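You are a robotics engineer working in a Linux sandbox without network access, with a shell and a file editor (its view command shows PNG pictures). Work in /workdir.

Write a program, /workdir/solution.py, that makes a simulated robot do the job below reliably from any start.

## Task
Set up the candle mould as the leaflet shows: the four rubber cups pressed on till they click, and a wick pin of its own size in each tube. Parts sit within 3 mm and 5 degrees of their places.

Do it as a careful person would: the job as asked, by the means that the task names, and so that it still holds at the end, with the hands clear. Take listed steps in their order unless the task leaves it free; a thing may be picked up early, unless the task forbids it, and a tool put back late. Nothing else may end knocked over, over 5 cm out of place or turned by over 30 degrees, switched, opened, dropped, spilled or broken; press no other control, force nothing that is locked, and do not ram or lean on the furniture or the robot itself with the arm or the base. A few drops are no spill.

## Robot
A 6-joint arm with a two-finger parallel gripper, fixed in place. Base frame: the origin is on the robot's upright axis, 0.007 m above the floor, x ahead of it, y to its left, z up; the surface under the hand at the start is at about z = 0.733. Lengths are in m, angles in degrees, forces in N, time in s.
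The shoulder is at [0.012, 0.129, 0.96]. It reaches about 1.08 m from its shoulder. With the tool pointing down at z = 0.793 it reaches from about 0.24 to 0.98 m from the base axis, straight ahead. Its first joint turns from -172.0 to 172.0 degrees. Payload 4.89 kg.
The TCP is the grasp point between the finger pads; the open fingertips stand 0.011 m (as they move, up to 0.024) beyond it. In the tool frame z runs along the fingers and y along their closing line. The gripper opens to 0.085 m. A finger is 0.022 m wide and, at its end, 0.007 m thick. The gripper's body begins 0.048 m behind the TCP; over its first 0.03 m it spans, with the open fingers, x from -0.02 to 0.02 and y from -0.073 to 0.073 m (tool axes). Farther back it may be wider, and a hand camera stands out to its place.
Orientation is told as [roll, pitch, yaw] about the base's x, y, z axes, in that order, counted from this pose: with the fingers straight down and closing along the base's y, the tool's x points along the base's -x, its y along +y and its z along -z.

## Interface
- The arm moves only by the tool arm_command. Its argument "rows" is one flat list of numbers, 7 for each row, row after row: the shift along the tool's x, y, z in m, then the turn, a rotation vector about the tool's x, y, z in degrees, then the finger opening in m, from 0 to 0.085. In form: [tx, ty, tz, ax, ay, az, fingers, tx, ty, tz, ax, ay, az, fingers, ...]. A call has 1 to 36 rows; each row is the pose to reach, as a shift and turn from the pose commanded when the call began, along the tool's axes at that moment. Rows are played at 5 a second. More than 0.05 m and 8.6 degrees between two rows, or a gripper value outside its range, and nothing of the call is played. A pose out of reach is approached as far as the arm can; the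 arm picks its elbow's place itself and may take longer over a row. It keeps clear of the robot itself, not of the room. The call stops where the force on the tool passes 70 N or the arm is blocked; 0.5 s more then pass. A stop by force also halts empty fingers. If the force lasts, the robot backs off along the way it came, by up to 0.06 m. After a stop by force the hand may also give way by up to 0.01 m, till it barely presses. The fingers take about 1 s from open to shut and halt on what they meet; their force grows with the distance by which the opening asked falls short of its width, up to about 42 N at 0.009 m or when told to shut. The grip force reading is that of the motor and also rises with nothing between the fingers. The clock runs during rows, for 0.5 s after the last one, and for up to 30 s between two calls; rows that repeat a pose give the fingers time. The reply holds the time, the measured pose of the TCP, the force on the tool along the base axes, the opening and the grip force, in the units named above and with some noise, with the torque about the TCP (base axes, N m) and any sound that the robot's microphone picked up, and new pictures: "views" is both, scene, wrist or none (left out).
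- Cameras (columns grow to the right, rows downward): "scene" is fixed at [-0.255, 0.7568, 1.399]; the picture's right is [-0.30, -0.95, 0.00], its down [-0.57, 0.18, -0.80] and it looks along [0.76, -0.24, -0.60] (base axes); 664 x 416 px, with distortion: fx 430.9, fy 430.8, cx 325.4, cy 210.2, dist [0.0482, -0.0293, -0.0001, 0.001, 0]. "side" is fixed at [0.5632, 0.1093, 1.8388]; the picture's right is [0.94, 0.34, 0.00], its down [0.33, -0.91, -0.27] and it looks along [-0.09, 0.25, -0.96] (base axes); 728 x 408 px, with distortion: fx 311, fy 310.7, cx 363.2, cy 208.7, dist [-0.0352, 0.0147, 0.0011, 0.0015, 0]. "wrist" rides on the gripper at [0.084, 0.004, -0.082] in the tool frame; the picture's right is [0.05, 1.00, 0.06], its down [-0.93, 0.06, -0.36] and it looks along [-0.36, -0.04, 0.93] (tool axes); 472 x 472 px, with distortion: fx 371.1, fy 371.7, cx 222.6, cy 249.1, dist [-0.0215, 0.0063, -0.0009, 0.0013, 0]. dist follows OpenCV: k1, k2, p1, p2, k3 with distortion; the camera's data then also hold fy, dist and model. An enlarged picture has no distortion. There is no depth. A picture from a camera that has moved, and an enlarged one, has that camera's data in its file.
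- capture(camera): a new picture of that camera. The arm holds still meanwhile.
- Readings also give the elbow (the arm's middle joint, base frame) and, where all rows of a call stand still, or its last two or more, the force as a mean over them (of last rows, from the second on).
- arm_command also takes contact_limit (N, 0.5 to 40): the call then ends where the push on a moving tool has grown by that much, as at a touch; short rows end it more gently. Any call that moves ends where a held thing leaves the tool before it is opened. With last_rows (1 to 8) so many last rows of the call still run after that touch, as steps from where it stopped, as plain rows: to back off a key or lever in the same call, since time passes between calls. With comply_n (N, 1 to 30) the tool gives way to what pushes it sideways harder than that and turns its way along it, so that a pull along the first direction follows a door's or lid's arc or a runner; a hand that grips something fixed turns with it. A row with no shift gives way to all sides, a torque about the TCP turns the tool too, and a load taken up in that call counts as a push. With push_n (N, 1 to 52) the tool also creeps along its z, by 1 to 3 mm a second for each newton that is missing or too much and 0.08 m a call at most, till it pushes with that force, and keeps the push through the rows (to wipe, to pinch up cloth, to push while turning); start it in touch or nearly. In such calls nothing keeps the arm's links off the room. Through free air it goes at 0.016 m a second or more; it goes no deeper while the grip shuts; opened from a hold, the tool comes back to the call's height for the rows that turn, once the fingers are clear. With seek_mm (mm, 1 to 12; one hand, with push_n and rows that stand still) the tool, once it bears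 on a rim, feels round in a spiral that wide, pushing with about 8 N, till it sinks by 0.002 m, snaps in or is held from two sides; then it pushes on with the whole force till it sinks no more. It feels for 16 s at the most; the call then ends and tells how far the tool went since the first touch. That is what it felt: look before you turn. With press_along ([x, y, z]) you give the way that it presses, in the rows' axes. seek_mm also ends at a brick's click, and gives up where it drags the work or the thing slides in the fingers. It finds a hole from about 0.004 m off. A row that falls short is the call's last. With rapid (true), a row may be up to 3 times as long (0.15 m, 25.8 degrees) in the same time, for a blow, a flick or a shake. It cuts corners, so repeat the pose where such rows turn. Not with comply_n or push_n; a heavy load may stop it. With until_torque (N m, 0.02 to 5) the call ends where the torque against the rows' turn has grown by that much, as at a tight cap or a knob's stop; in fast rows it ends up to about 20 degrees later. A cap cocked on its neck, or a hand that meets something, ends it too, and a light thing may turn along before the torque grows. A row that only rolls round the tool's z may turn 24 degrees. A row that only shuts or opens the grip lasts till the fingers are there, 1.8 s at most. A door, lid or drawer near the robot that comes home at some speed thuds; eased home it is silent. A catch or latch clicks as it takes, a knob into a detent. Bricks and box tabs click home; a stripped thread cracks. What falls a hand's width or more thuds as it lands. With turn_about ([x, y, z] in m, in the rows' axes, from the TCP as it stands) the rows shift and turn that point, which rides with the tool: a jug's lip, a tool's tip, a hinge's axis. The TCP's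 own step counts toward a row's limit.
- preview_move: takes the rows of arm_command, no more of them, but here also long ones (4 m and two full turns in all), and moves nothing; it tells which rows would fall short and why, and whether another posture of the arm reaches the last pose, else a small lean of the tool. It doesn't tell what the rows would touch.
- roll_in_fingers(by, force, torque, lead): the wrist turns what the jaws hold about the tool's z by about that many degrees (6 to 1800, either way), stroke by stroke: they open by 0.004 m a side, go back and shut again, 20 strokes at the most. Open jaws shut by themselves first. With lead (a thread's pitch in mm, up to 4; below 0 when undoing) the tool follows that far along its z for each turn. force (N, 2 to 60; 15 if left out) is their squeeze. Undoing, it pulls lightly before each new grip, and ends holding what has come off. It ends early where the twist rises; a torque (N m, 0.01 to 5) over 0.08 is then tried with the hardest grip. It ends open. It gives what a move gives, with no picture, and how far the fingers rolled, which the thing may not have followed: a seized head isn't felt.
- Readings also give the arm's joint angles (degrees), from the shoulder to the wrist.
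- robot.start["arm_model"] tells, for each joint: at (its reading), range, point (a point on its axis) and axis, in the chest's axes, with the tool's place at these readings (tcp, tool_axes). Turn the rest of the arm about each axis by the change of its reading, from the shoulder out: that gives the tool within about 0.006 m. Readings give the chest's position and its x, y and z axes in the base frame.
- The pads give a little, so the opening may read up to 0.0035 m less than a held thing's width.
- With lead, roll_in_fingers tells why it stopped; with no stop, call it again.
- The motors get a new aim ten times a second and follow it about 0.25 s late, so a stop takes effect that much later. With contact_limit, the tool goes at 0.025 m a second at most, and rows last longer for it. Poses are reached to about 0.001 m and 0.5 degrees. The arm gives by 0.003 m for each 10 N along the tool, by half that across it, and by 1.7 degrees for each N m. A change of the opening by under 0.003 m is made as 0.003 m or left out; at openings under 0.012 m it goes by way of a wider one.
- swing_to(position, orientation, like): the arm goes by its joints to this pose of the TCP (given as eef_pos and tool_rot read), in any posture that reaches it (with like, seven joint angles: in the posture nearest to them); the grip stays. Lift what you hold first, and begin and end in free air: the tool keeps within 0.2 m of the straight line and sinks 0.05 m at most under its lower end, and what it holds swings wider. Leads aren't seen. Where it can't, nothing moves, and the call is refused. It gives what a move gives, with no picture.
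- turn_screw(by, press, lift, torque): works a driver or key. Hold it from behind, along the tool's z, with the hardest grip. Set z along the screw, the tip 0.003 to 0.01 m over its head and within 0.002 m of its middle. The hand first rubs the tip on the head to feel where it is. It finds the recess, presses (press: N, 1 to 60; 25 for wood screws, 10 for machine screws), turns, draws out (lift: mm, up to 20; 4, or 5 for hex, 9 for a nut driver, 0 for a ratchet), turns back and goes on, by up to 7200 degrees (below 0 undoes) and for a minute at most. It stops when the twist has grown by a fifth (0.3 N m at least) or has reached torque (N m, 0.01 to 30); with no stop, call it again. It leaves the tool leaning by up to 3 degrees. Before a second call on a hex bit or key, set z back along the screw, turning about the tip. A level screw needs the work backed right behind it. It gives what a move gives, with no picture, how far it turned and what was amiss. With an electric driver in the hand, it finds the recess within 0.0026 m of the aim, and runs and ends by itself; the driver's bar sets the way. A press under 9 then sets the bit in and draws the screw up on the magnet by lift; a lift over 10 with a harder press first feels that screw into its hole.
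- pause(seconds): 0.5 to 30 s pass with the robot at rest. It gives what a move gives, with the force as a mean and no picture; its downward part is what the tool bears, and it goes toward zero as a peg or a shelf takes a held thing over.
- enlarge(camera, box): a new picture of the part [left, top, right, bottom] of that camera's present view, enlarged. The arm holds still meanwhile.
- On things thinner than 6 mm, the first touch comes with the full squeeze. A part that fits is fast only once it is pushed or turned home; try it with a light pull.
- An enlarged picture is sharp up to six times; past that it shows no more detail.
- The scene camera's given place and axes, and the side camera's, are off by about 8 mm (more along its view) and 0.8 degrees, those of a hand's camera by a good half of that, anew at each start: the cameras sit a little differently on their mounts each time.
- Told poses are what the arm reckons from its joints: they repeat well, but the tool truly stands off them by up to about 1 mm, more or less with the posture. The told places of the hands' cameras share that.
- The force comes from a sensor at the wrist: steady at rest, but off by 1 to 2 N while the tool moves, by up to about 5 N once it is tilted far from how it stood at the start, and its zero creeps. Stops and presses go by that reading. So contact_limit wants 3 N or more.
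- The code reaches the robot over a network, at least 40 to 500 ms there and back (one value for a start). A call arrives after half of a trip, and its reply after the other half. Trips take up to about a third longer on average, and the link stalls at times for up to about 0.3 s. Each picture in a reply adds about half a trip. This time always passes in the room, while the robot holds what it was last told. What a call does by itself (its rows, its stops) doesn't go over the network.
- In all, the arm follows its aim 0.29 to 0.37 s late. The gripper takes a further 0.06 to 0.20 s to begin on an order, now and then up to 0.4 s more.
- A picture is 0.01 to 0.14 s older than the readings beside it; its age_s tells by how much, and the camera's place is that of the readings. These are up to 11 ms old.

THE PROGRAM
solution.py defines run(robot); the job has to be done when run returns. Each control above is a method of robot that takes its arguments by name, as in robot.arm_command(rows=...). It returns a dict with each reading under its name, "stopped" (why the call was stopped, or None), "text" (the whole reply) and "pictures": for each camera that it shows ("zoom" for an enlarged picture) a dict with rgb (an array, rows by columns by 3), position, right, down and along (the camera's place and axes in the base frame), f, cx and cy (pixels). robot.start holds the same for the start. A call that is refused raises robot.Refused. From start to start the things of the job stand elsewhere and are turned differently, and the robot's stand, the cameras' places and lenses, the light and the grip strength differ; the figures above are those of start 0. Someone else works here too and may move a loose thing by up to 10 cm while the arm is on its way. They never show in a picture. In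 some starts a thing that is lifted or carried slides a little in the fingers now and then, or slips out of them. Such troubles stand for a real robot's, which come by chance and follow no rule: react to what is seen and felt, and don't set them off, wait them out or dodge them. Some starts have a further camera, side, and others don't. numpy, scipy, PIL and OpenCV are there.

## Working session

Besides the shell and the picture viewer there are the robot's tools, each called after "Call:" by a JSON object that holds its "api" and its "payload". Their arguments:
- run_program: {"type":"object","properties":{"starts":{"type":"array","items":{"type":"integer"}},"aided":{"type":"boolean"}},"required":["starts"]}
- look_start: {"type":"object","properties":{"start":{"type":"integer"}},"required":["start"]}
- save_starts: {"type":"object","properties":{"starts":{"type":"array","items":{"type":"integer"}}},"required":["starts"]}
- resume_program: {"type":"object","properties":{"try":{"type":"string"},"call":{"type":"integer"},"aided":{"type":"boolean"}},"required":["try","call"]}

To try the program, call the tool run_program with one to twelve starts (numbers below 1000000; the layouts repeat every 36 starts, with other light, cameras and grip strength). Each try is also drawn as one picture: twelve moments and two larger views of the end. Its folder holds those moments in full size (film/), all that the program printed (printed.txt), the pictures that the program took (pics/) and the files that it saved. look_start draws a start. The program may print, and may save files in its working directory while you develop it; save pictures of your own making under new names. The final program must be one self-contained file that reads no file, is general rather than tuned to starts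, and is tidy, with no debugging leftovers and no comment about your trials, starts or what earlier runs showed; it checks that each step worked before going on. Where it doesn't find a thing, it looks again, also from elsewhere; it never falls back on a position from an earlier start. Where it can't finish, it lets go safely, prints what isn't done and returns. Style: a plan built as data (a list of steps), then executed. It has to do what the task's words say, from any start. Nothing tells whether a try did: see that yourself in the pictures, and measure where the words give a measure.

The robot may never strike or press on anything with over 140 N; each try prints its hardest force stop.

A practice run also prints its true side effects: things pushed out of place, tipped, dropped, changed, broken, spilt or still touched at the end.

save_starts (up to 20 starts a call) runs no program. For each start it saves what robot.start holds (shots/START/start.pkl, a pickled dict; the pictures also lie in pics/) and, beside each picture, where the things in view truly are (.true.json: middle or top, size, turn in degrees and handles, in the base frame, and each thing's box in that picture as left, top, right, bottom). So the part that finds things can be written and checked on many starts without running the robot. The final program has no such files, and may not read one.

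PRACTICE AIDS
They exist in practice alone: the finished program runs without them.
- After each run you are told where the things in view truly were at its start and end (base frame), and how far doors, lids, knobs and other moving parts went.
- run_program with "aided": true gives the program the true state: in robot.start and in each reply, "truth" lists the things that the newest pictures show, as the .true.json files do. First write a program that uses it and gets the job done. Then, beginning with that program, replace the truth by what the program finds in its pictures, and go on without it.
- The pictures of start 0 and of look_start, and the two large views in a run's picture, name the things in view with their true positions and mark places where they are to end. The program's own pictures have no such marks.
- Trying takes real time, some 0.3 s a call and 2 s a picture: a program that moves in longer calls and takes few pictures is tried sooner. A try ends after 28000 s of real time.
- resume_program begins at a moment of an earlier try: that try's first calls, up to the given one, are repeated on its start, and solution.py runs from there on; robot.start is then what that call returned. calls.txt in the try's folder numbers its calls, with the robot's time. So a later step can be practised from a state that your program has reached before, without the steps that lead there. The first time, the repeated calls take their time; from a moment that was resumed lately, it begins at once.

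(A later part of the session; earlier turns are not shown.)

```bash
cd /workdir && cat parts/35_search.py parts/40_arm.py parts/50_room.py
```

```text
# ---------------------------------------------------------------- finding things

class Relief:
    """How high the table and the things on it stand, with the things grown by a margin."""

    def __init__(self, things, level, margin, cell=2 * MM):
        skin = np.vstack([thing.skin for thing in things])
        self.cell, self.corner = cell, skin[:, :2].min(0) - margin - 12 * cell
        cells = ((skin[:, :2] - self.corner) / cell).astype(int)
        heights = np.zeros(cells.max(0) + cells.min(0) + 1, np.float32)
        np.maximum.at(heights, tuple(cells.T), np.maximum(skin[:, 2] - level, 0))
        heights = cv2.morphologyEx(heights, cv2.MORPH_CLOSE, disc(4 * MM / cell))
        self.heights = cv2.dilate(heights, disc(margin / cell)) + np.float32(level)

    def under(self, points):
        cells = ((points[..., :2] - self.corner) / self.cell).astype(int)
        rows, columns = self.heights.shape
        return self.heights[np.clip(cells[..., 0], 0, rows - 1), np.clip(cells[..., 1], 0, columns - 1)]

    def clearance(self, poses, points):
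        """For each pose, how far the lowest of the points that ride with it stays above the relief."""
        gaps = [np.zeros(0)]
        for first in range(0, len(poses), 200):
            batch = poses[first:first + 200]
            moved = points @ np.swapaxes(batch[:, :3, :3], 1, 2) + batch[:, None, :3, 3]
            gaps.append((moved[..., 2] - self.under(moved)).min(1))
        return np.concatenate(gaps)


def disc(radius):
    span = np.arange(-int(radius + 0.5), int(radius + 0.5) + 1)
    return (np.hypot(*np.meshgrid(span, span)) < radius + 0.5).astype(np.uint8)


def stud_row(view, level):
    """The pixels of the base's four bright studs, in their order, or None."""
    height = level + 16 * MM
    per_mm = view.f * MM / view.project(view.on_level(view.centre, height))[1]
    red = np.log(cv2.GaussianBlur(view.rgb[..., 0].astype(np.float32), (0, 0), 1.8 * per_mm) + 15)
    ring = disc(9 * per_mm)
    ring = ring - cv2.erode(ring, disc(1), borderValue=0)
    lone = (red - cv2.dilate(red, ring)) * (red == cv2.dilate(red, disc(5 * per_mm)))
    rows, columns = np.nonzero(lone > 0.12)
    order = np.argsort(-lone[rows, columns])[:60]
    pixels, strength = np.column_stack([columns, rows])[order], lone[rows, columns][order]
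    spots = view.on_level(pixels, height)
    shares = (np.array(STUDS)[:, None] - STUDS[0]) / np.ptp(STUDS)
    best, found = 0, None
    for a, b in combinations(spots, 2):
        if 0.82 < np.linalg.norm(b - a) / (np.ptp(STUDS) * MM) < 1.12:
            misses = np.linalg.norm((a + shares * (b - a))[:, None] - spots, axis=-1)
            row = misses.argmin(1)
            merit = strength[row].min() * (1 - misses.min(1).max() / (3.5 * MM))
            if merit > best:
                best, found = merit, pixels[row]
    return found if best > 0.1 else None


def gauge_base(views, level):
    """Finds the base by its studs, and with it the kit's scale, the table and the camera's mount."""
    rows = [(view, row) for view in views if (row := stud_row(view, level)) is not None]
    if not rows:
        return None
    spots = [view.on_level(row, level + 16 * MM) for view, row in rows]
    centres = np.mean(spots, axis=1)
    usual = np.linalg.norm(centres[:, None] - centres, axis=-1).sum(1).argmin()
    along = spots[usual][-1] - spots[usual][0]
    rows = [(view, row[np.argsort(seen @ along)]) for (view, row), seen in zip(rows, spots)
            if np.linalg.norm(seen.mean(0) - centres[usual]) < 0.05]
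    mount = views[0].mount
    base = Thing("base", pose(), Kit(1, level))
    guess = np.r_[np.zeros(6), centres[usual][:2], level, bearing(along), 0.96]
    spread = np.r_[4 * MM, 4 * MM, 8 * MM, [0.008] * 3, 0.05, 0.05, 0.015, 10, 0.05]

    def misses(changes):
        values = guess + changes * spread
        mount.fix = pose(Rotation.from_rotvec(values[3:6]).as_matrix(), values[:3])
        base.pose, base.kit.scale = pose(turn(Z, values[9]), values[6:9]), values[10]
        studs = apply(base.pose, np.array([(x, 0, 16.5) for x in STUDS]) * MM * base.kit.scale)
        return np.r_[np.ravel([view.project(studs)[0] - row for view, row in rows]), changes]

    misses(least_squares(misses, np.zeros(len(guess)), loss="soft_l1").x)
    fit([base], [view for view, _ in rows], (), (5, 3, 2, 1.5, 1), (5, 5, 5, 0.01, 0.01, 3), kit=base.kit)
    base.kit.level = base.pose[2, 3]
    base.kit.grey = np.median(np.log(colours_on(base, [view for view, _ in rows]) + 10), axis=0)
    return base


def colours_on(thing, views, others=()):
    skin = thing.skin[::len(thing.skin) // 300 + 1]
    colours = [sample(view.rgb, view.project(skin[view.shows(skin, others)])[0]) for view in views]
    return np.vstack(colours + [np.zeros((1, 3))]).astype(np.float32)


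def table_outline(views, known):
    """The outline of what the views show of the table's top, which has one tint."""
    span = np.arange(-1.4, 1.4, 0.01)
    ground = np.stack([*np.meshgrid(span, span), np.full((len(span),) * 2, known[0].kit.level)], axis=-1)
    tints = np.full((len(views), *ground.shape[:2], 2), np.nan, np.float32)
    for view, tint in zip(views, tints):
        pixels = view.project(ground)[0]
        seen = view.frames(pixels)
        seen[seen] = view.shows(ground[seen], known)
        tint[seen] = np.diff(np.log(view.tones(3, pixels[seen])), axis=-1)
    between = cv2.convexHull(np.float32(np.vstack([thing.skin[:, :2] for thing in known])))
    sure = cv2.fillConvexPoly(np.zeros(ground.shape[:2], np.uint8), np.int32((between - span[0]) / 0.01), 1)
    alike = np.linalg.norm(tints - np.nanmedian(tints[:, sure > 0], axis=(0, 1)), axis=-1) < 0.16
    top = cv2.morphologyEx(np.uint8(2 * alike.sum(0) > np.isfinite(tints[..., 0]).sum(0)) | sure, cv2.MORPH_OPEN, disc(2))
    patches = cv2.connectedComponents(top)[1]
    return cv2.convexHull(np.float32(ground[patches == np.median(patches[sure > 0])][:, :2]))


class Rest(NamedTuple):
    """A way to lie: the tilt, the step of the yaws to try, how high it is propped (mm), and how usual it is."""
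    tilt: float
    step: float = 360
    props: float = 0
    odds: float = 1
    roll: float = 0


RESTS = {
    "base": [Rest(0, 3)], "rack": [Rest(0, 3)], "tray": [Rest(0, 3)], "leaflet": [Rest(60, 2)],
    "rail": [Rest(0, 3, props=15), Rest(0, 3, props=4)],
    "cup": [Rest(0), Rest(28, 30, odds=0.85), Rest(90, 15, odds=0.7), Rest(180, odds=0.7)],
    "upright": [Rest(0, 6), Rest(90, 4, odds=0.8)],
    "tube": [Rest(0), Rest(74, 3), Rest(86, 3), Rest(91, 3, props=6), Rest(180, odds=0.6)],
    "pin": [Rest(0), Rest(0, props=-7), Rest(14, 30), Rest(180, odds=0.7),
            *(Rest(tilt, 8) for tilt in (58, 72, 88, 110, 124, 138))],
}
# Further ways to lie, for a thing that has fallen against another.
LEANS = {
    "rail": [*(Rest(tilt, 3, odds=0.8, roll=90) for tilt in (8, 16, 24)), Rest(30, 3, odds=0.8),
             *(Rest(0, 3, props=height, odds=0.8) for height in (35, 102, 122))],
    "cup": [Rest(tilt, 20, odds=0.6) for tilt in (60, 120, 150)],
    "upright": [*(Rest(tilt, 4, odds=0.7) for tilt in (20, 45, 62, 76, 104, 118)),
                *(Rest(90, 4, odds=0.6, roll=roll) for roll in (30, 60, 90, 120, 150))],
    "tube": [Rest(tilt, 4, odds=0.8) for tilt in (20, 42, 60, 102, 115, 130)],
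}
SURE, LIKELY = 0.45, 0.08
FACING_THE_ROBOT = ("leaflet", "tray")
EYES = unit(np.array([p for p in product((-1, -0.42, 0, 0.42, 1), repeat=3) if np.abs(p).max() == 1]))

# The colours of the kinds, against the base's grey: bounds on the logs of red/green, green/blue and green.
OAK = [(0.15, 0.45), (0.18, 0.55), (-0.5, 1.0)]
PEWTER = [(-0.3, 0.15), (-0.12, 0.12), (-3, 3)]
TINTS = {
    "base": [(-0.08, 0.08), (-0.08, 0.08), (-1.2, 0.25)],
    "leaflet": [(-0.1, 0.1), (-0.1, 0.1), (0.5, 3)],
    "tray": [(-0.08, 0.08), (-0.05, 0.1), (0, 1.0)],
    "rack": [(0.42, 1.2), (-0.15, 0.4), (-1.0, 0.7)],
    "cup": [(0.42, 1.3), (-0.15, 0.45), (-1.2, 0.9)],
    "slim pin": [(0.08, 0.42), (0.2, 0.55), (-0.3, 1.2)],
    "stout pin": [(0.08, 0.48), (0.08, 0.33), (-1.0, 0.5)],
    "rail": OAK, "upright": OAK, "slim tube": PEWTER, "stout tube": PEWTER,
}


def likeness(thing, colours):
    """How well colours suit a thing, from 0 to 1."""
    red, green, blue = np.moveaxis(np.log(colours + 10) - thing.kit.grey, -1, 0)
    beyond = sum((value - np.clip(value, *bounds)) ** 2
                 for value, bounds in zip((red - green, green - blue, green), TINTS[thing.kind]))
    return 1 / (1 + beyond / 0.07 ** 2)


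@lru_cache(maxsize=32)
def templates(shape):
    """The point where a shape's edges are densest, and even samples of its outline from each of EYES."""
    anchor = np.average(shape.creases[:, :3], axis=0, weights=shape.creases[:, 6])
    samples = []
    for eye in EYES:
        edges = shape.outline(anchor + 0.6 * eye)
        ladder = np.cumsum(edges[:, 6] * np.linalg.norm(np.cross(edges[:, 3:6], eye), axis=1))
        samples.append(edges[np.searchsorted(ladder, (np.arange(72) + 0.5) / 72 * ladder[-1]), :6]
                       if len(edges) else np.zeros((72, 6)))
    return anchor, np.array(samples) - np.r_[anchor, 0, 0, 0]


class EdgeField:
    """The edges of a view that no known thing accounts for, sorted by direction and spread a little."""

    BINS = 8
    COARSE = 3

    def __init__(self, view, known, grain, around):
        self.view, self.zoom = view, min(1.0, view.project(around)[1] / view.f / grain)
        small = cv2.resize(view.rgb, None, fx=self.zoom, fy=self.zoom, interpolation=cv2.INTER_AREA)
        colours = cv2.GaussianBlur(small.astype(np.float32), (0, 0), 0.8)
        across, down = (cv2.Sobel(np.log(colours + 40), -1, *order, scale=0.25) for order in ((1, 0), (0, 1)))
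        doubled = np.sum((across + 1j * down) ** 2, axis=-1)
        power, heading = np.abs(doubled), np.angle(doubled) / 2
        pixels = np.moveaxis(np.indices(power.shape, np.float32)[::-1], 0, -1)
        normal = np.stack([np.cos(heading), np.sin(heading)], axis=-1)
        ridge = (power >= sample(power, pixels + normal)) & (power >= sample(power, pixels - normal))
        clarity = ridge * power / (power + np.float32(0.07 ** 2))
        maps = [clarity * np.cos(heading - np.float32(np.pi * k / self.BINS)) ** 16 for k in range(self.BINS)]
        for thing in known:
            self._erase(maps, thing)
        spread = np.array([cv2.GaussianBlur(cv2.dilate(m, disc(2)), (0, 0), 1.0) for m in maps])
        self.maps = np.clip(100 * (spread - 0.4 * spread.mean(0)), -10, 100).astype(np.int8)
        coarse = np.s_[::self.COARSE, ::self.COARSE]
        ground = view.on_level((pixels[coarse] + 0.5) / self.zoom - 0.5, around[2])[1::3, 1::3]
        open_to_view = view.shows(ground.reshape(-1, 3), [thing for thing in known if thing.kind == "leaflet"])
        self.open = cv2.resize(np.uint8(open_to_view.reshape(ground.shape[:2])), power.shape[::-1])
        self.open[[0, -1]] = self.open[:, [0, -1]] = 0
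        self.maps[:, self.open == 0] = 20
        self.colours = colours[coarse].copy()
        self.edges = np.array([cv2.GaussianBlur(cv2.blur(m, (3, 3))[coarse], (0, 0), 4) for m in maps])
        self._promise = {}

    def _pixels(self, points):
        return (self.view.project(points)[0] + 0.5) * self.zoom - 0.5

    def _bins(self, points, tangents):
        ahead = self._pixels(points + tangents * MM) - self._pixels(points)
        return np.round((bearing(ahead) + 90) * self.BINS / 180).astype(int) % self.BINS

    def _erase(self, maps, thing):
        edges = thing.shape.outline(apply(inverse(thing.pose), self.view.camera[:3, 3]))
        points, tangents = apply(thing.pose, edges[:, :3]), edges[:, 3:6] @ thing.pose[:3, :3].T
        strokes = np.stack([self._pixels(points + side * 2 * MM * tangents) for side in (-1, 1)], axis=1)
        bins = self._bins(points, tangents)
        for k, image in enumerate(maps):
            alike = (bins - k + 2) % self.BINS < 5
            cv2.polylines(image, list(np.round(strokes[alike]).astype(np.int32)), False, 0, 3)

    def shows(self, points):
        return sample(self.open, self._pixels(points)) > 0.5

    def promise(self, thing, points):
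        """How much of a thing's colour lies round the points; for a small thing, also how many edges."""
        if thing.kind not in self._promise:
            promise = cv2.GaussianBlur(likeness(thing, self.colours).astype(np.float32), (0, 0), 2.4)
            if thing.family in ROUND:
                promise *= np.median(self.edges, axis=0)
            elif not thing.large:
                promise *= cv2.GaussianBlur(self.edges.mean(0), (0, 0), 8)
            self._promise = {thing.kind: promise}
        return sample(self._promise[thing.kind], self._pixels(points) / self.COARSE)

    def scores(self, samples, rotations, anchors):
        """How well an outline matches at each of some nearby anchors (rows), for each rotation (columns)."""
        centre = anchors.mean(0)
        nearest = ((self.view.camera[:3, 3] - centre) @ rotations @ EYES.T).argmax(1)
        points, tangents = (samples[nearest, :, k:k + 3] @ np.swapaxes(rotations, 1, 2) for k in (0, 3))
        offsets = np.round(self._pixels(centre + points) - self._pixels(centre)).astype(np.int32)
        spots = np.round(self._pixels(anchors)).astype(np.int32)
        _, height, width = self.maps.shape
        columns = np.clip(spots[:, 0, None, None] + offsets[..., 0], 0, width - 1)
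        rows = np.clip(spots[:, 1, None, None] + offsets[..., 1], 0, height - 1)
        planes = (self._bins(centre + points, tangents) * height * width).astype(np.int32)
        return self.maps.take(rows * width + columns + planes).sum(-1, dtype=np.int16) / (100 * samples.shape[1])


def proposals(thing, rests, fields, spots, count):
    """The likeliest poses, with their scores, of a thing that rests on one of the spots."""
    anchor, samples = templates(thing.shape)
    found = []
    for rest in rests:
        rotations = turn(Z, np.arange(0, 360, rest.step)) @ turn(X, rest.tilt) @ turn(Z, rest.roll)
        anchors = spots + Z * (rest.props * MM - ((thing.shape.skin - anchor) @ rotations[0, 2]).min())
        seen = np.array([field.shows(anchors) for field in fields])
        shares = seen / (seen.sum(0) + 0.3)
        promise = np.sum([field.promise(thing, anchors) for field in fields] * shares, axis=0)
        chosen = np.argsort(-promise)[:min(2500, np.sum(promise > 0.02 * promise.max()))]
        tiles = np.floor(anchors[chosen] / (0.05, 0.05, 0.02)) @ (1e4, 1e2, 1)
        for tile in np.unique(tiles):
            group = chosen[tiles == tile]
            total = sum(share[:, None] * field.scores(samples, rotations, anchors[group])
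                        for field, share in zip(fields, shares[:, group]) if share.any())
            if thing.kind in FACING_THE_ROBOT:
                total = total * (angle_between(rotations[:, :2, 1], anchors[group[0], :2]) < 75)
            place, rotation = np.unravel_index(total.argmax(), total.shape)
< truncated lines 275-321 >
...hing.large else 1)
    for chosen in [fields] + [[field] for field in fields if thorough]:
        number, special = (count, hanging(thing, known)) if chosen is fields else (2, [])
        for score, guess in proposals(thing, rests, chosen, spots, number) + special:
            showing = [field.view for field in fields if field.shows(guess.skin[::20]).mean() > 0.2]
            if not showing:
                continue
            if chosen is not fields:
                fit([guess], [chosen[0].view], known, reaches, slack)
                fit([guess], showing, known, reaches[:2] * 2, slack)
            fit([guess], showing, known, reaches, slack)
            tint = likeness(guess, colours_on(guess, showing, known)).mean()
            yield guess, showing, score * min(1, tint / 0.7) ** 2


def search(wanted, views, known, area, above=0, thorough=False):
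    """Finds what it can of the wanted things in an area, given as a test of points. Gives each with its merit."""
    large = wanted[0].large
    grain = 2 * MM if large else 0.8 * MM
    spots = supports(area, known, grain, not large) + Z * above
    few = spots[::len(spots) // 300 + 1]
    framed = [few[view.frames(view.project(few)[0])] for view in views]
    fields = [EdgeField(view, known, grain, part.mean(0)) for view, part in zip(views, framed) if len(part)]
    found, lacking = {}, Counter(thing.kind for thing in wanted)
    if not fields:
        return found

    def merit(guess, showing, prior):
        share, visible = agreement(guess, showing, [*known, *found], found)
        return prior * (share - 0.25) * visible ** 0.25

    queue = [(merit(*entry), entry) for thing in {thing.kind: thing for thing in wanted}.values()
             for entry in guesses(thing, 4 + 3 * (lacking[thing.kind] - large), fields, spots, known, thorough)]
    while queue:
        queue.sort(key=lambda item: item[0])
        stale, entry = queue.pop()
        guess = entry[0]
        crowded = any(overlap(guess, other) for other in [*known, *found] if not other.large)
        if stale > LIKELY and lacking[guess.kind] and not crowded:
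            fresh = merit(*entry)
            if fresh > 0.97 * stale:
                found[guess] = fresh
                lacking[guess.kind] -= 1
            else:
                queue.append((fresh, entry))
    return found


# ---------------------------------------------------------------- the arm

FINGERS_DOWN = np.diag([-1.0, 1.0, -1.0])


class Kinematics:
    """The arm in the posture that it starts in: elbow up, wrist unflipped."""

    FULL = 0.994

    def __init__(self, start):
        arm, chest = start["arm_model"], np.array(start["chest position"])
        points, axes = np.array(arm["point"]) + chest, np.array(arm["axis"])
        self.origin = np.r_[points[0, :2], points[1, 2]]
        self.upper_arm = np.linalg.norm(np.cross(points[3] - points[1], axes[1]))
        self.forearm = np.linalg.norm(np.cross(points[4] - points[3], axes[1]))
        self.aside = (points[6] - points[0]) @ axes[1]
        self.wrist = abs((points[6] - points[5]) @ axes[5])
        self.hand = (np.array(arm["tcp"]) + chest - points[5]) @ axes[6]

    def solve(self, T):
        """For tool poses: the wrist's (pitch, yaw, roll), the arm's stretch, and points along its far end."""
        x, z = T[..., :3, 0], T[..., :3, 2]
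        centre = T[..., :3, 3] - self.hand * z - self.origin
        radius = np.maximum(np.linalg.norm(centre[..., :2], axis=-1), abs(self.aside))
        swing = np.arctan2(centre[..., 1], centre[..., 0]) - np.arcsin(self.aside / radius)
        ahead = np.multiply.outer(np.cos(swing), X) + np.multiply.outer(np.sin(swing), Y)
        left = np.cross(Z, ahead)
        pitch = np.arctan2(-np.sum(z * ahead, -1), -z[..., 2])
        yaw = np.arccos(np.clip(np.sum(z * left, -1), -1, 1))
        link = ahead * np.cos(pitch)[..., None] - Z * np.sin(pitch)[..., None]
        roll = np.arctan2(-np.sum(x * np.cross(z, link), -1), -np.sum(x * link, -1))
        knee = centre - self.wrist * link
        end = knee - self.aside * left
        stretch = np.linalg.norm(end, axis=-1) / (self.upper_arm + self.forearm)
        elbow = end / 2 + np.cross(unit(end), left) * (self.upper_arm * np.sqrt(1 - np.minimum(stretch, 1) ** 2))[..., None]
        housings = np.stack([centre, knee, *(end + share * (elbow - end) for share in (0, 0.25, 0.5))], axis=-2)
        return np.degrees(np.stack([pitch, yaw, roll], axis=-1)), stretch, housings + self.origin

    def reaches(self, T):
        angles, stretch, _ = self.solve(T)
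        return np.all(np.abs(angles - (0, 90, 0)) < (88, 54, 170), axis=-1) & (stretch > 0.36) & (stretch < self.FULL)

    def drawn_in(self, poses):
        """The poses, each moved toward the robot as far as it takes to come within reach."""
        for _ in range(60):
            excess = np.maximum(self.solve(poses)[1] - self.FULL, 0)
            if not excess.any():
                break
            inward = unit((self.origin - poses[..., :3, 3]) * (1, 1, 0))
            poses = shifted(poses, inward * (0.8 * excess + 0.2 * MM * (excess > 0))[..., None])
        return poses

    def tool_pose(self, places, angles):
        """Tool poses from places of the TCP and the wrist's angles."""
        (pitch, yaw, roll), out = np.transpose(angles), places - self.origin
        aside = self.aside + self.hand * np.cos(np.radians(yaw))
        swing = bearing(out) - np.degrees(np.arcsin(np.clip(aside / np.linalg.norm(out[..., :2], axis=-1), -1, 1)))
        return pose(turn(Z, swing) @ turn(Y, pitch) @ turn(X, 90 - yaw) @ FINGERS_DOWN @ turn(Z, roll), places)

    def sweep(self, a, b):
        """Rows from one pose to another, in an arc round the robot and with the wrist turning evenly."""
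        ends = np.array([a, b])
        out = ends[:, :3, 3] - self.origin
        ends = np.column_stack([np.hypot(*out[:, :2].T), bearing(out), out[:, 2], self.solve(ends)[0]])
        for count in range(2, 200):
            marks = np.linspace(*ends, count)
            places = turn(Z, marks[:, 1])[:, :, 0] * marks[:, :1] + Z * marks[:, 2:3] + self.origin
            poses = self.tool_pose(places, marks[:, 3:])
            if np.all(row_count(poses[:-1], poses[1:]) <= 1):
                break
        return poses[1:]


def row_count(a, b, stride=0.044):
    step = inverse(a) @ b
    turning = np.linalg.norm(rotation_vector(step[..., :3, :3]), axis=-1)
    return np.maximum(np.linalg.norm(step[..., :3, 3], axis=-1) / stride, turning / 7.8)


def straight(a, b, stride=0.044):
    """Rows along a straight line from one pose to another."""
    shares = np.linspace(0, 1, int(row_count(a, b, stride)) + 2)[1:, None]
    step = inverse(a) @ b
    spin = Rotation.from_rotvec(shares * rotation_vector(step[:3, :3]), degrees=True)
    return a @ pose(spin.as_matrix(), shares * step[:3, 3])


class Arm:
    """Moves the tool and takes pictures with the wrist camera."""

    ROWS_PER_CALL = 22

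    def __init__(self, robot):
        self.robot, self.reading, self.asked, self.clicked = robot, robot.start, OPEN, False
        self.kinematics = Kinematics(robot.start)
        self.lens = robot.start["pictures"]["wrist"]
        self.mount = Mount(inverse(self.tool) @ camera_pose(self.lens), pose())

    @property
    def tool(self):
        rotation = Rotation.from_euler("xyz", self.reading["tool_rot"], degrees=True).as_matrix()
        return pose(rotation @ FINGERS_DOWN, self.reading["eef_pos"])

    @property
    def opening(self):
        return self.reading["grip_width"]

    @property
    def force(self):
        return np.array(self.reading["force"])

    @property
    def gripping(self):
        return self.reading["gripper_force"] > 4

    def play(self, poses, **options):
        """Sends the tool through the poses. Tells whether it got to the last one without a stop."""
        for first in range(0, len(poses), self.ROWS_PER_CALL):
            batch = np.array(poses[first:first + self.ROWS_PER_CALL])
            steps = inverse(self.tool) @ batch
            rows = np.column_stack([steps[:, :3, 3], rotation_vector(steps[:, :3, :3]), [self.asked] * len(steps)])
            self.reading = self.robot.arm_command(rows=rows.ravel().tolist(), **options)
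            self.clicked |= any(sound in str(self.reading.get("heard")) for sound in ("snap", "click"))
            if self.reading["stopped"] or row_count(self.tool, batch[-1]) > 0.15:
                return False
        return True

    def lower(self, goal, height):
        """Comes straight down to a pose from some height above it, or as far as to a touch."""
        above = shifted(goal, Z * height)
        return self.play([*straight(self.tool, above, 0.005), *straight(above, goal, 0.005), goal], contact_limit=4)

    def rise(self, height, stride):
        goal = self.kinematics.drawn_in(shifted(self.tool, Z * height))
        return any(self.play([*straight(self.tool, goal, stride), goal]) for _ in range(2))

    def press(self, force, seconds=0.6, **options):
        """Pushes straight down."""
        self.play([self.tool] * round(5 * seconds), push_n=force, press_along=(-self.tool[2, :3]).tolist(), **options)

    def set_fingers(self, opening, wait=0):
        self.asked = float(np.clip(opening, 0, OPEN))
        self.reading = self.robot.arm_command(rows=([0.0] * 6 + [self.asked]) * (2 + round(5 * wait)))

    def _view(self, boxes):
        tiles = [self.robot.enlarge(camera="wrist", box=[int(round(n)) for n in box])["pictures"]["zoom"]
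                 for box in boxes]
        return View(tiles, self.mount, self.opening)

    def look_wide(self, sharp=False):
        """The camera's whole view; a sharp one is joined from four enlarged quarters."""
        size = np.array(self.lens["rgb"].shape[1::-1])
        part = size // 2 + 8 if sharp else size
        corners = sorted(set(product(*zip((0, 0), size - part))))
        return self._view([(*corner, *(corner + part)) for corner in corners])

    def look_at(self, points, margin=0.012):
        """An enlarged view that holds the points."""
        size = np.array(self.lens["rgb"].shape[1::-1])
        local = apply(inverse(self.tool @ self.mount.true), points)
        depth = np.maximum(local[:, 2:], 0.02)
        low, high = (extreme((local[:, :2] + side * margin) / depth, axis=0) * self.lens["f"]
                     + (self.lens["cx"], self.lens["cy"]) for extreme, side in ((np.min, -1), (np.max, 1)))
        low, high = np.clip([low, high], 0, size)
        half = int(np.clip((high - low).max() / 2, 40, size.min() / 2))
        middle = np.round(np.clip((low + high) / 2, half, size - half))
        return self._view([(*(middle - half), *(middle + half))])


# ---------------------------------------------------------------- room to move

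class Room:
    """The free space over the table, for a hand that is to stay well away from some things."""

    def __init__(self, things, kinematics):
        self.things, self.kinematics, self.level = things, kinematics, things[0].kit.level
        self.exact = Relief(things, self.level, 0)
        self.near = Relief(things, self.level, 0.01, cell=0.003)
        self.far = Relief(things, self.level, 0.065, cell=0.01)

    def body_gap(self, poses, thinning=1):
        """How far the gripper's body, the camera, the wrist and the forearm stay above everything."""
        housings = self.kinematics.solve(poses)[2]
        arm = (housings[..., 2] - 0.07 - self.far.under(housings)).min(-1)
        return np.minimum(arm, self.near.clearance(poses, hand_body()[::thinning]))

    def gap(self, poses, openings, load=np.zeros((0, 3))):
        points = np.vstack([*(hand_shape(round(opening, 3)).skin[::3] for opening in openings), load[::2]])
        return np.minimum(self.body_gap(poses), self.near.clearance(poses, points))

    def route(self, start, goal, openings, load):
        """Rows that rise, cross over as low as is safe, and come down to the goal; with a load, slowly."""
        routes = []
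        for height in min(start[2, 3], goal[2, 3]) + np.arange(0, 0.32, 0.02):
            a, b = (shifted(T, Z * max(0, height - T[2, 3])) for T in (start, goal))
            legs = straight(start, a, 0.03), self.kinematics.sweep(a, b), straight(b, goal, 0.03)
            wanted = np.concatenate([[start], *legs])
            marks = self.kinematics.drawn_in(wanted)
            off_plumb = np.min([np.linalg.norm(marks[:, :2] - T[:2], axis=(1, 2)) for T in (start, goal)], axis=0) > 0.003
            between = [straight(p, q, 0.015) for p, q, test in zip(marks, marks[1:], off_plumb[:-1] | off_plumb[1:]) if test]
            gap = self.gap(np.concatenate(between), openings, load).min() if between else 1
            routes.append((min(gap, 0.015), -height, marks))
            if gap > 0.015:
                break
        marks = max(routes, key=lambda route: route[:2])[2]
        steps = [(p, q) for p, q in zip([start, *marks[1:]], marks[1:]) if row_count(p, q) > 1e-6]
        return [T for p, q in steps for T in straight(p, q, 0.016 if len(load) else 0.048)]

    def vantage(self, arm, points, distance, earlier, ignore, best_side):
        """A tool pose from which the points are well in sight, and from another side than in earlier views."""
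        target = (points.min(0) + points.max(0)) / 2
        sides = np.vstack([Z, *(turn(Z, np.arange(0, 360, 30)) @ turn(Y, tilt) @ Z for tilt in (15, 28, 42, 55))])
        bodies = [(thing.shape, thing.pose) for thing in self.things if thing is not ignore]
        probes = points[::len(points) // 40 + 1]
        costs = np.array([3 - 3 * in_sight(probes, target + distance * side, bodies).mean() for side in sides])
        costs += (angle_between(sides, best_side) / (50 if best_side is Z else 20)) ** 2
        for view in earlier:
            costs += 3 * np.exp(-(angle_between(sides, view.camera[:3, 3] - target) / 28) ** 2)
        above_fingers = turn(Z, np.arange(0, 360, 20)) @ turn(X, -6)
        axes = np.array([frame(-side) for side in sides])[:, None] @ above_fingers
        ranges = distance * np.array([1, 1.25, 1.6, 2.1])
        cameras = pose(axes, (target + np.multiply.outer(ranges, sides))[:, :, None])
        poses = cameras @ inverse(arm.mount.true)
        angles, stretch, _ = self.kinematics.solve(poses)
        costs = costs[:, None] + 2.5 * np.log(ranges)[:, None, None] + 20 * np.maximum(stretch - 0.96, 0)
        costs += np.sum(np.abs(angles - self.kinematics.solve(arm.tool)[0]), axis=-1) / 400
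        for view in earlier:
            costs += 0.6 * np.exp(-((angles[..., 2] - self.kinematics.solve(view.tool)[0][2]) / 50) ** 2)
        usable = self.kinematics.reaches(poses)
        poses = poses[usable][np.argsort(costs[usable])]
        for batch in np.array_split(poses, len(poses) // 60 + 1):
            clear = batch[self.gap(batch, [OPEN]) > 0.02]
            if len(clear):
                return clear[0]
        return None
```

```bash
cd /workdir && sed -n 270,325p parts/35_search.py; cat parts/60_grasps.py
```

```text
            total = sum(share[:, None] * field.scores(samples, rotations, anchors[group])
                        for field, share in zip(fields, shares[:, group]) if share.any())
            if thing.kind in FACING_THE_ROBOT:
                total = total * (angle_between(rotations[:, :2, 1], anchors[group[0], :2]) < 75)
            place, rotation = np.unravel_index(total.argmax(), total.shape)
            found.append((total.max() * rest.odds, anchors[group[place]], rotations[rotation]))
    kept = []
    for score, place, rotation in sorted(found, key=lambda entry: -entry[0]):
        near = [R for _, p, R in kept if np.linalg.norm(p - place) < 0.025]
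        if len(kept) < count and len(near) < 2 and all(angle_between(R[:, 2], rotation[:, 2]) > 22 for R in near):
            kept.append((score, place, rotation))
    return [(score, thing.at(pose(rotation, place - rotation @ anchor))) for score, place, rotation in kept]


def overlap(a, b):
    """Whether two things would share the same room."""
    if np.linalg.norm(a.middle - b.middle) > a.shape.radius + b.shape.radius:
        return False
    a, b = sorted((a, b), key=lambda thing: thing.shape.radius)
    return np.mean(b.shape.distance(apply(inverse(b.pose), a.skin[::3])) < -MM) > 0.12 or \
        np.linalg.norm(a.middle - b.middle) < 0.008


def supports(area, known, grain, raised):
    """Points of an area that a thing may rest on: the table, the flat plates, and if raised also higher tops."""
    level = known[0].kit.level
    span = np.arange(-1.3, 1.3, 3 * grain)
    spots = np.stack([*np.meshgrid(span, span), np.full((len(span),) * 2, level)], axis=-1).reshape(-1, 3)
    spots = spots[area(spots)]
    if not raised:
        return spots
    plates = [thing for thing in known if thing.large and thing.kind != "leaflet"]
    low = Relief([thing for thing in plates if thing.middle[2] < level + 0.04], level, 0).under(spots) - level
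    high = Relief(plates, level, 0).under(spots) - level
    layers = (np.minimum(low, 8 * MM), low > -1), (low, low > 0.01), (high, high > low + 0.01)
    return np.vstack([(spots + np.outer(height, Z))[where] for height, where in layers])


def hanging(thing, known):
    """A pin as it would hang by its disc in each wide hole of the rack, where the two rims look like one."""
    racks = [other for other in known if other.kind == "rack" and thing.family == "pin"]
    return [(0.5, thing.at(pose(place=rack.point(x, 51, 8.5)))) for rack in racks for x in RACK_HOLES]


def guesses(thing, count, fields, spots, known, thorough):
    """Fitted poses that a thing may have, each with the views that show it and how likely it seemed at first.

    A thorough search also goes by each view alone, which doesn't depend on how high the thing lies.
    """
    rests = RESTS[thing.family] + LEANS.get(thing.family, []) * thorough
    slack = (8, 8, 0.2, 0.3, 0.3, 4) if thing.large and thing.kind != "rail" else (3, 3, 3, 6, 6, 6)
    reaches = np.array([4, 2.5, 1.5]) * (1.7 if thing.large else 1)
    for chosen in [fields] + [[field] for field in fields if thorough]:
        number, special = (count, hanging(thing, known)) if chosen is fields else (2, [])
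        for score, guess in proposals(thing, rests, chosen, spots, number) + special:
            showing = [field.view for field in fields if field.shows(guess.skin[::20]).mean() > 0.2]
# ---------------------------------------------------------------- taking hold

class Hold(NamedTuple):
    """Two opposite points (mm) where the pads may take a thing, which is alike for some length up its axis.

    Only a firm hold will do for fitting the thing. bite: how far (mm) the pads should reach past the points.
    sides: from where the hand may come, as angles round the line between the points.
    """
    left: tuple
    right: tuple
    length: float = 0
    cost: float = 0
    firm: bool = False
    bite: float = 3
    sides: range = range(0, 360, 10)


def across(width, low, high, side=Y, off_axis=0, **traits):
    middle = Z * low + np.cross(Z, side) * off_axis
    return Hold(tuple(middle - side * width / 2), tuple(middle + side * width / 2), high - low, **traits)


def cup_holds():
    top, middle = across(22, 8.5, 16, firm=True, sides=range(-30, 31, 10)), across(22, 4, 12, cost=0.3)
    rims = [across(22, low, low + 5, cost=0.6, sides=range(0, 360, 5)) for low in (0, 11)]
    return [top, middle, *rims, Hold((0, 6, 0), (0, 6, 16), cost=2, sides=range(1))]


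def upright_holds():
    faces = [across(13.7, 78, 98, firm=True), across(13.7, 10, 30)]
    edges = [across(width, low, low + 12, X, off_axis, cost=cost, firm=low > 60) for off_axis in (-4, 4)
             for width, low, cost in ((49.6, 72, 0.6), (23.8, 94, 1.4), (49.6, 44, 0.4), (49.6, 12, 1.4))]
    return faces + edges


def tube_holds(bore):
    neck = across(2 * bore + 3, 97, 112, firm=True)
    body = [across(2 * bore + 1.4, 58, 76), across(2 * bore + 1.4, 74, 90, cost=0.3),
            across(2 * bore + 1.4, 44, 60, cost=0.3), across(2 * bore + 1.4, 28, 42, cost=1)]
    collar_and_mouth = Hold((0, bore + 3, 91.6), (0, bore - 2.1, 112.1), cost=2, bite=1, sides=range(1))
    return [neck, *body, collar_and_mouth]


def pin_holds(bore):
    knob, rim, wire = across(12, 45, 59, firm=True), across(2 * bore + 3.4, 40, 43, cost=1), across(3, 15, 31, cost=1.5)
    head, ends = Hold((0, 3 - bore, 33), (0, 4, 61), cost=2), Hold((0, 0, 0), (0, 2, 61), cost=2)
    return [knob, rim, wire, head, ends]


HOLDS = {
    "cup": cup_holds(),
    "upright": upright_holds(),
    "rail": [across(52, 0, 12, off_axis=x, cost=abs(x) / 20, firm=abs(x) < 40) for x in (0, -30, 30, -55, 55)],
    **{f"{size} tube": tube_holds(bore) for size, bore in BORE.items()},
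    **{f"{size} pin": pin_holds(bore) for size, bore in BORE.items()},
}
RELEASE_GAP = 0.010
APPROACH = 0.045
SHUT, RUN_UP, NUDGE = 0.002, 0.019, 0.014


@lru_cache(maxsize=None)
def grips(shape, hold):
    """Poses of the tool on a shape that take it by a hold, each with its cost and the width between the pads."""
    left, right = np.multiply([hold.left, hold.right], shape.mm)
    width, closing, bite = np.linalg.norm(right - left), unit(right - left), hold.bite * MM
    tip = tip_reach(width)
    line = (left + right) / 2 + np.outer(np.linspace(0, hold.length, 16), Z) * shape.mm
    offsets = np.array([(x, 0, tip / MM - depth) for x in range(-10, 11) for depth in range(2, 18)]) * MM
    found = []
    for R in turn(closing, hold.sides) @ np.roll(frame(closing, -Z), -1, axis=1):
        held, body = ((points - line.mean(0)) @ R + offsets[:, None] for points in (line, shape.skin[::2]))
        cover = np.clip(np.minimum((11 - np.abs(held[..., 0]) / MM) / 3, (tip - held[..., 2]) / bite), 0, 1.5)
        cover = np.minimum(cover, 0.7 + 0.2 * cover).mean(1)
        aside, wide, beyond = np.abs(body[..., 0]), np.abs(body[..., 1]) > width / 2 + 0.5 * MM, body[..., 2] - tip
        fouled = (wide & (aside < 12.5 * MM) & (beyond < bite - 1.5 * MM)) | ((aside < 0.04) & (beyond < -0.05))
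        costs = hold.cost + 4 * (1 - cover) + (np.abs(offsets[:, 0]) / 30 + (tip - offsets[:, 2]) / 100) / MM
        kept = []
        for k in np.argsort(costs):
            apart = all(np.linalg.norm(offsets[k] - offsets[j]) > 2.5 * MM for j in kept)
            deeper = bool(kept) and offsets[k, 2] < offsets[kept[0], 2] - 1.5 * MM
            if cover[k] > 0.5 and apart and not deeper and not fouled[k].any():
                kept.append(k)
        found += [(pose(R, line.mean(0) - R @ offsets[k]), costs[k], width, hold) for k in kept]
    return found


class Site:
    """The room round one place: how far a point is, sideways, from anything that stands about as high."""

    HALF, HEIGHT, AMPLE = 110, 160, 6

    def __init__(self, things, centre):
        level = things[0].kit.level
        self.corner = np.r_[centre[:2] - self.HALF * MM, level]
        ground = self.corner[:2] + (np.moveaxis(np.indices((2 * self.HALF,) * 2), 0, -1) + 0.5) * MM
        heights = (Relief(things, level, 0, MM).under(ground) - level) / MM
        tops = np.clip(heights + 1.8, 0, self.HEIGHT - 1).astype(int)
        self.gaps = np.full((self.HEIGHT, *tops.shape), self.AMPLE, np.float32)
        levels = np.union1d([0], tops)
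        for low, high in zip(levels, levels[1:]):
            gaps = cv2.distanceTransform(np.uint8(tops < high), cv2.DIST_L2, 3) - 0.5
            self.gaps[low:high, 1:-1, 1:-1] = np.minimum(gaps, self.AMPLE)[1:-1, 1:-1]

    def gap(self, poses, opening):
        """For each tool pose, the least room (mm) round the fingers."""
        points = hand_shape(round(opening, 3)).skin @ np.swapaxes(poses[:, :3, :3], 1, 2) + poses[:, None, :3, 3]
        cells = np.clip((points - self.corner) / MM, 0, np.roll(self.gaps.shape, -1) - 1).astype(int)
        return self.gaps[cells[..., 2], cells[..., 0], cells[..., 1]].min(1).astype(float)


def tightness(gap):
    return np.where(gap > 0.4, 6 / np.maximum(gap, 0.4) - 1, np.inf)


def effort(poses, widths, rise, room, most_tilt):
    """A cost for coming straight down to each tool pose from some height; infinite where that plainly fails."""
    tilt, cant = (np.degrees(np.arccos(np.clip(-poses[..., 2, k], -1, 1))) - level for k, level in ((2, 0), (1, 90)))
    costs = np.where((tilt < most_tilt) & (np.abs(cant) < 35), (tilt / 42) ** 2 + (cant / 15) ** 2, np.inf)
    usable = np.nonzero(costs < np.inf)
    poses, half, tip = poses[usable], widths[usable[0]] / 2 + 3 * MM, tip_reach(widths[usable[0]])
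    corners = np.array([(np.full(len(tip), x * MM), y * half, tip) for x in (-10, 10) for y in (-1, 1)])
    corners = np.einsum("nij,kjn->kni", poses[:, :3, :3], corners) + poses[:, :3, 3]
    raised = shifted(poses, Z * rise)
    stretch = room.kinematics.solve(raised)[1]
    possible = room.kinematics.reaches(poses) & room.kinematics.reaches(raised) & (stretch < 0.988)
    possible &= np.all(corners[..., 2] > room.exact.under(corners) + MM, axis=0)
    possible[possible] = room.body_gap(poses[possible], thinning=12) > 0.006
    costs[usable] += np.where(possible, 25 * np.maximum(stretch - 0.95, 0), np.inf)
    return costs


def spins(thing):
    """The turns round its axis that leave a thing as it is."""
    return pose(turn(Z, np.arange(0, 360, 10 if thing.family in ROUND else 180)))


def nearest_spin(thing, goal):
    """Of the poses that look like the goal, the one that takes the least turning."""
    x = thing.pose[:3, 0]
    return pose(frame(goal[:3, 2], x if thing.family in ROUND else goal[:3, 0] * (goal[:3, 0] @ x)), goal[:3, 3])


def resting_poses(thing, spot, tilt):
    """Poses of a thing that rests on a spot at some tilt, turned this way and that."""
    yaws = [0] if thing.family in ROUND and tilt % 180 == 0 else [-130, -90, -65, -40, 0, 40, 65, 90, 130, 180]
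    rotations = turn(Z, bearing(spot) - 90 + np.array(yaws)) @ turn(X, tilt)
    places = spot - rotations @ thing.shape.middle * (1, 1, 0)
    return list(pose(rotations, places - Z * (thing.shape.skin @ rotations[0, 2]).min()))


class Move(NamedTuple):
    """A way to carry a thing: the tool's pose on it, its width there, the opening to come with, and where it goes."""
    cost: float
    thing: Thing = None
    hold: Hold = None
    grip: np.ndarray = None
    width: float = 0
    opening: float = 0
    goal: np.ndarray = None


def plan_move(thing, goals, rise, others, kinematics, failed, fitting):
    """The cheapest way to take a thing and lower it, by some way, to one of the goals. They lie close together."""
    if thing.family in ROUND:
        thing.pose = pose(frame(thing.axis, Z), thing.pose[:3, 3])
    choices = [grip for hold in HOLDS[thing.kind] if hold.firm or not fitting for grip in grips(thing.shape, hold)]
    on_thing = spins(thing) @ np.array([T for T, *_ in choices])[:, None]
    picks = thing.pose @ on_thing
    places = np.concatenate([goal @ on_thing for goal in goals], axis=1)
    widths, room = np.array([width for _, _, width, _ in choices]), Room(others, kinematics)
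    pick_costs = effort(picks, widths, APPROACH, room, 64)
    for T in failed:
        near = np.linalg.norm(picks[..., :3, 3] - T[:3, 3], axis=-1) < 0.015
        pick_costs += 3 * near * np.exp(-np.sum((picks[..., :3, :3] - T[:3, :3]) ** 2, axis=(-1, -2)) / 0.4)
    place_costs = effort(places, widths, rise, room, 75)
    bounds = pick_costs.min(1) + place_costs.min(1) + [cost for _, cost, *_ in choices]
    best = Move(np.inf)
    if bounds.min() == np.inf:
        return best
    around, between = Site(others + [thing], thing.middle), Site(others, thing.middle)
    there = Site(others, thing.at(goals[0]).middle)
    for k in np.argsort(bounds):
        if bounds[k] >= best.cost:
            break
        _, cost, width, hold = choices[k]
        i = np.flatnonzero(pick_costs[k] < best.cost)
        i = i[(between.gap(picks[k, i], width) > 0.4) & (room.body_gap(picks[k, i]) > 0.006)]
        if not len(i):
            continue
        site, play = (around, (14, 22, 32, 9, 6, 4)) if hold.bite > 1 else (between, (10,))
        openings = np.minimum(width + np.multiply(play, MM), OPEN)
        taking = pick_costs[k, i] + [tightness(site.gap(picks[k, i], opening)) for opening in openings]
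        j = np.flatnonzero(cost + taking.min() + place_costs[k] < best.cost)
        j = j[room.body_gap(places[k, j]) > 0.006]
        if not len(j):
            continue
        gaps = np.minimum(there.gap(places[k, j], width), there.gap(places[k, j], width + RELEASE_GAP))
        leaving = place_costs[k, j] + tightness(gaps)
        cost += taking.min() + leaving.min()
        if cost < best.cost:
            opening, pick = np.unravel_index(taking.argmin(), taking.shape)
            grip = on_thing[k, i[pick]]
            best = Move(cost, thing, hold, grip, width, openings[opening], places[k, j[leaving.argmin()]] @ inverse(grip))
    return best


def plan_nudge(thing, others, kinematics):
    """The two tool poses between which the shut fingers push a thing toward more room, or None."""
    skin, floor = thing.skin[::3] - thing.middle * (1, 1, 0), thing.skin[:, 2].min()
    walls = np.vstack([other.skin for other in others])
    walls = cKDTree(walls[walls[:, 2] > floor + 4 * MM, :2] - thing.middle[:2])
    starts, ways, costs = [], [], []
    for heading in turn(Z, np.arange(0, 360, 15)):
        along, aside, _ = (skin @ heading).T
        gaps = walls.query(skin[:, :2] + heading[:2, 0] * NUDGE)[0]
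        cramp = np.mean(0.08 / (np.minimum(gaps, 0.05) + 4 * MM))
        for lane, lean, yaw in product(spaced(aside.min(), aside.max(), 6 * MM), (0, 30), range(0, 360, 90)):
            R = heading @ turn(Y, -lean) @ FINGERS_DOWN @ turn(Z, yaw)
            tips = along[np.abs(aside - lane) < 0.013].min() - RUN_UP, lane, floor + (3.5 + lean / 5) * MM
            starts.append(pose(R, thing.middle * (1, 1, 0) + heading @ tips - R[:, 2] * tip_reach(SHUT)))
            ways.append(heading[:, 0] * (RUN_UP + NUDGE))
            costs.append(cramp + abs(lane) / thing.shape.radius)
    starts, ways, room = np.array(starts), np.array(ways), Room(others, kinematics)
    ends, widths = shifted(starts, ways), np.full(len(starts), SHUT)
    costs = costs + np.maximum(*(effort(poses, widths, APPROACH, room, 64) for poses in (starts, ends)))
    around, between = Site(others + [thing], thing.middle), Site(others, thing.middle)
    for k in np.argsort(costs)[:np.sum(costs < np.inf)]:
        path = straight(starts[k], ends[k], 5 * MM)
        if min(*around.gap(starts[[k]], SHUT), *between.gap(path, SHUT)) > 1.4 and room.body_gap(path).min() > 0.006:
            return starts[k], ends[k]
    return None
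```

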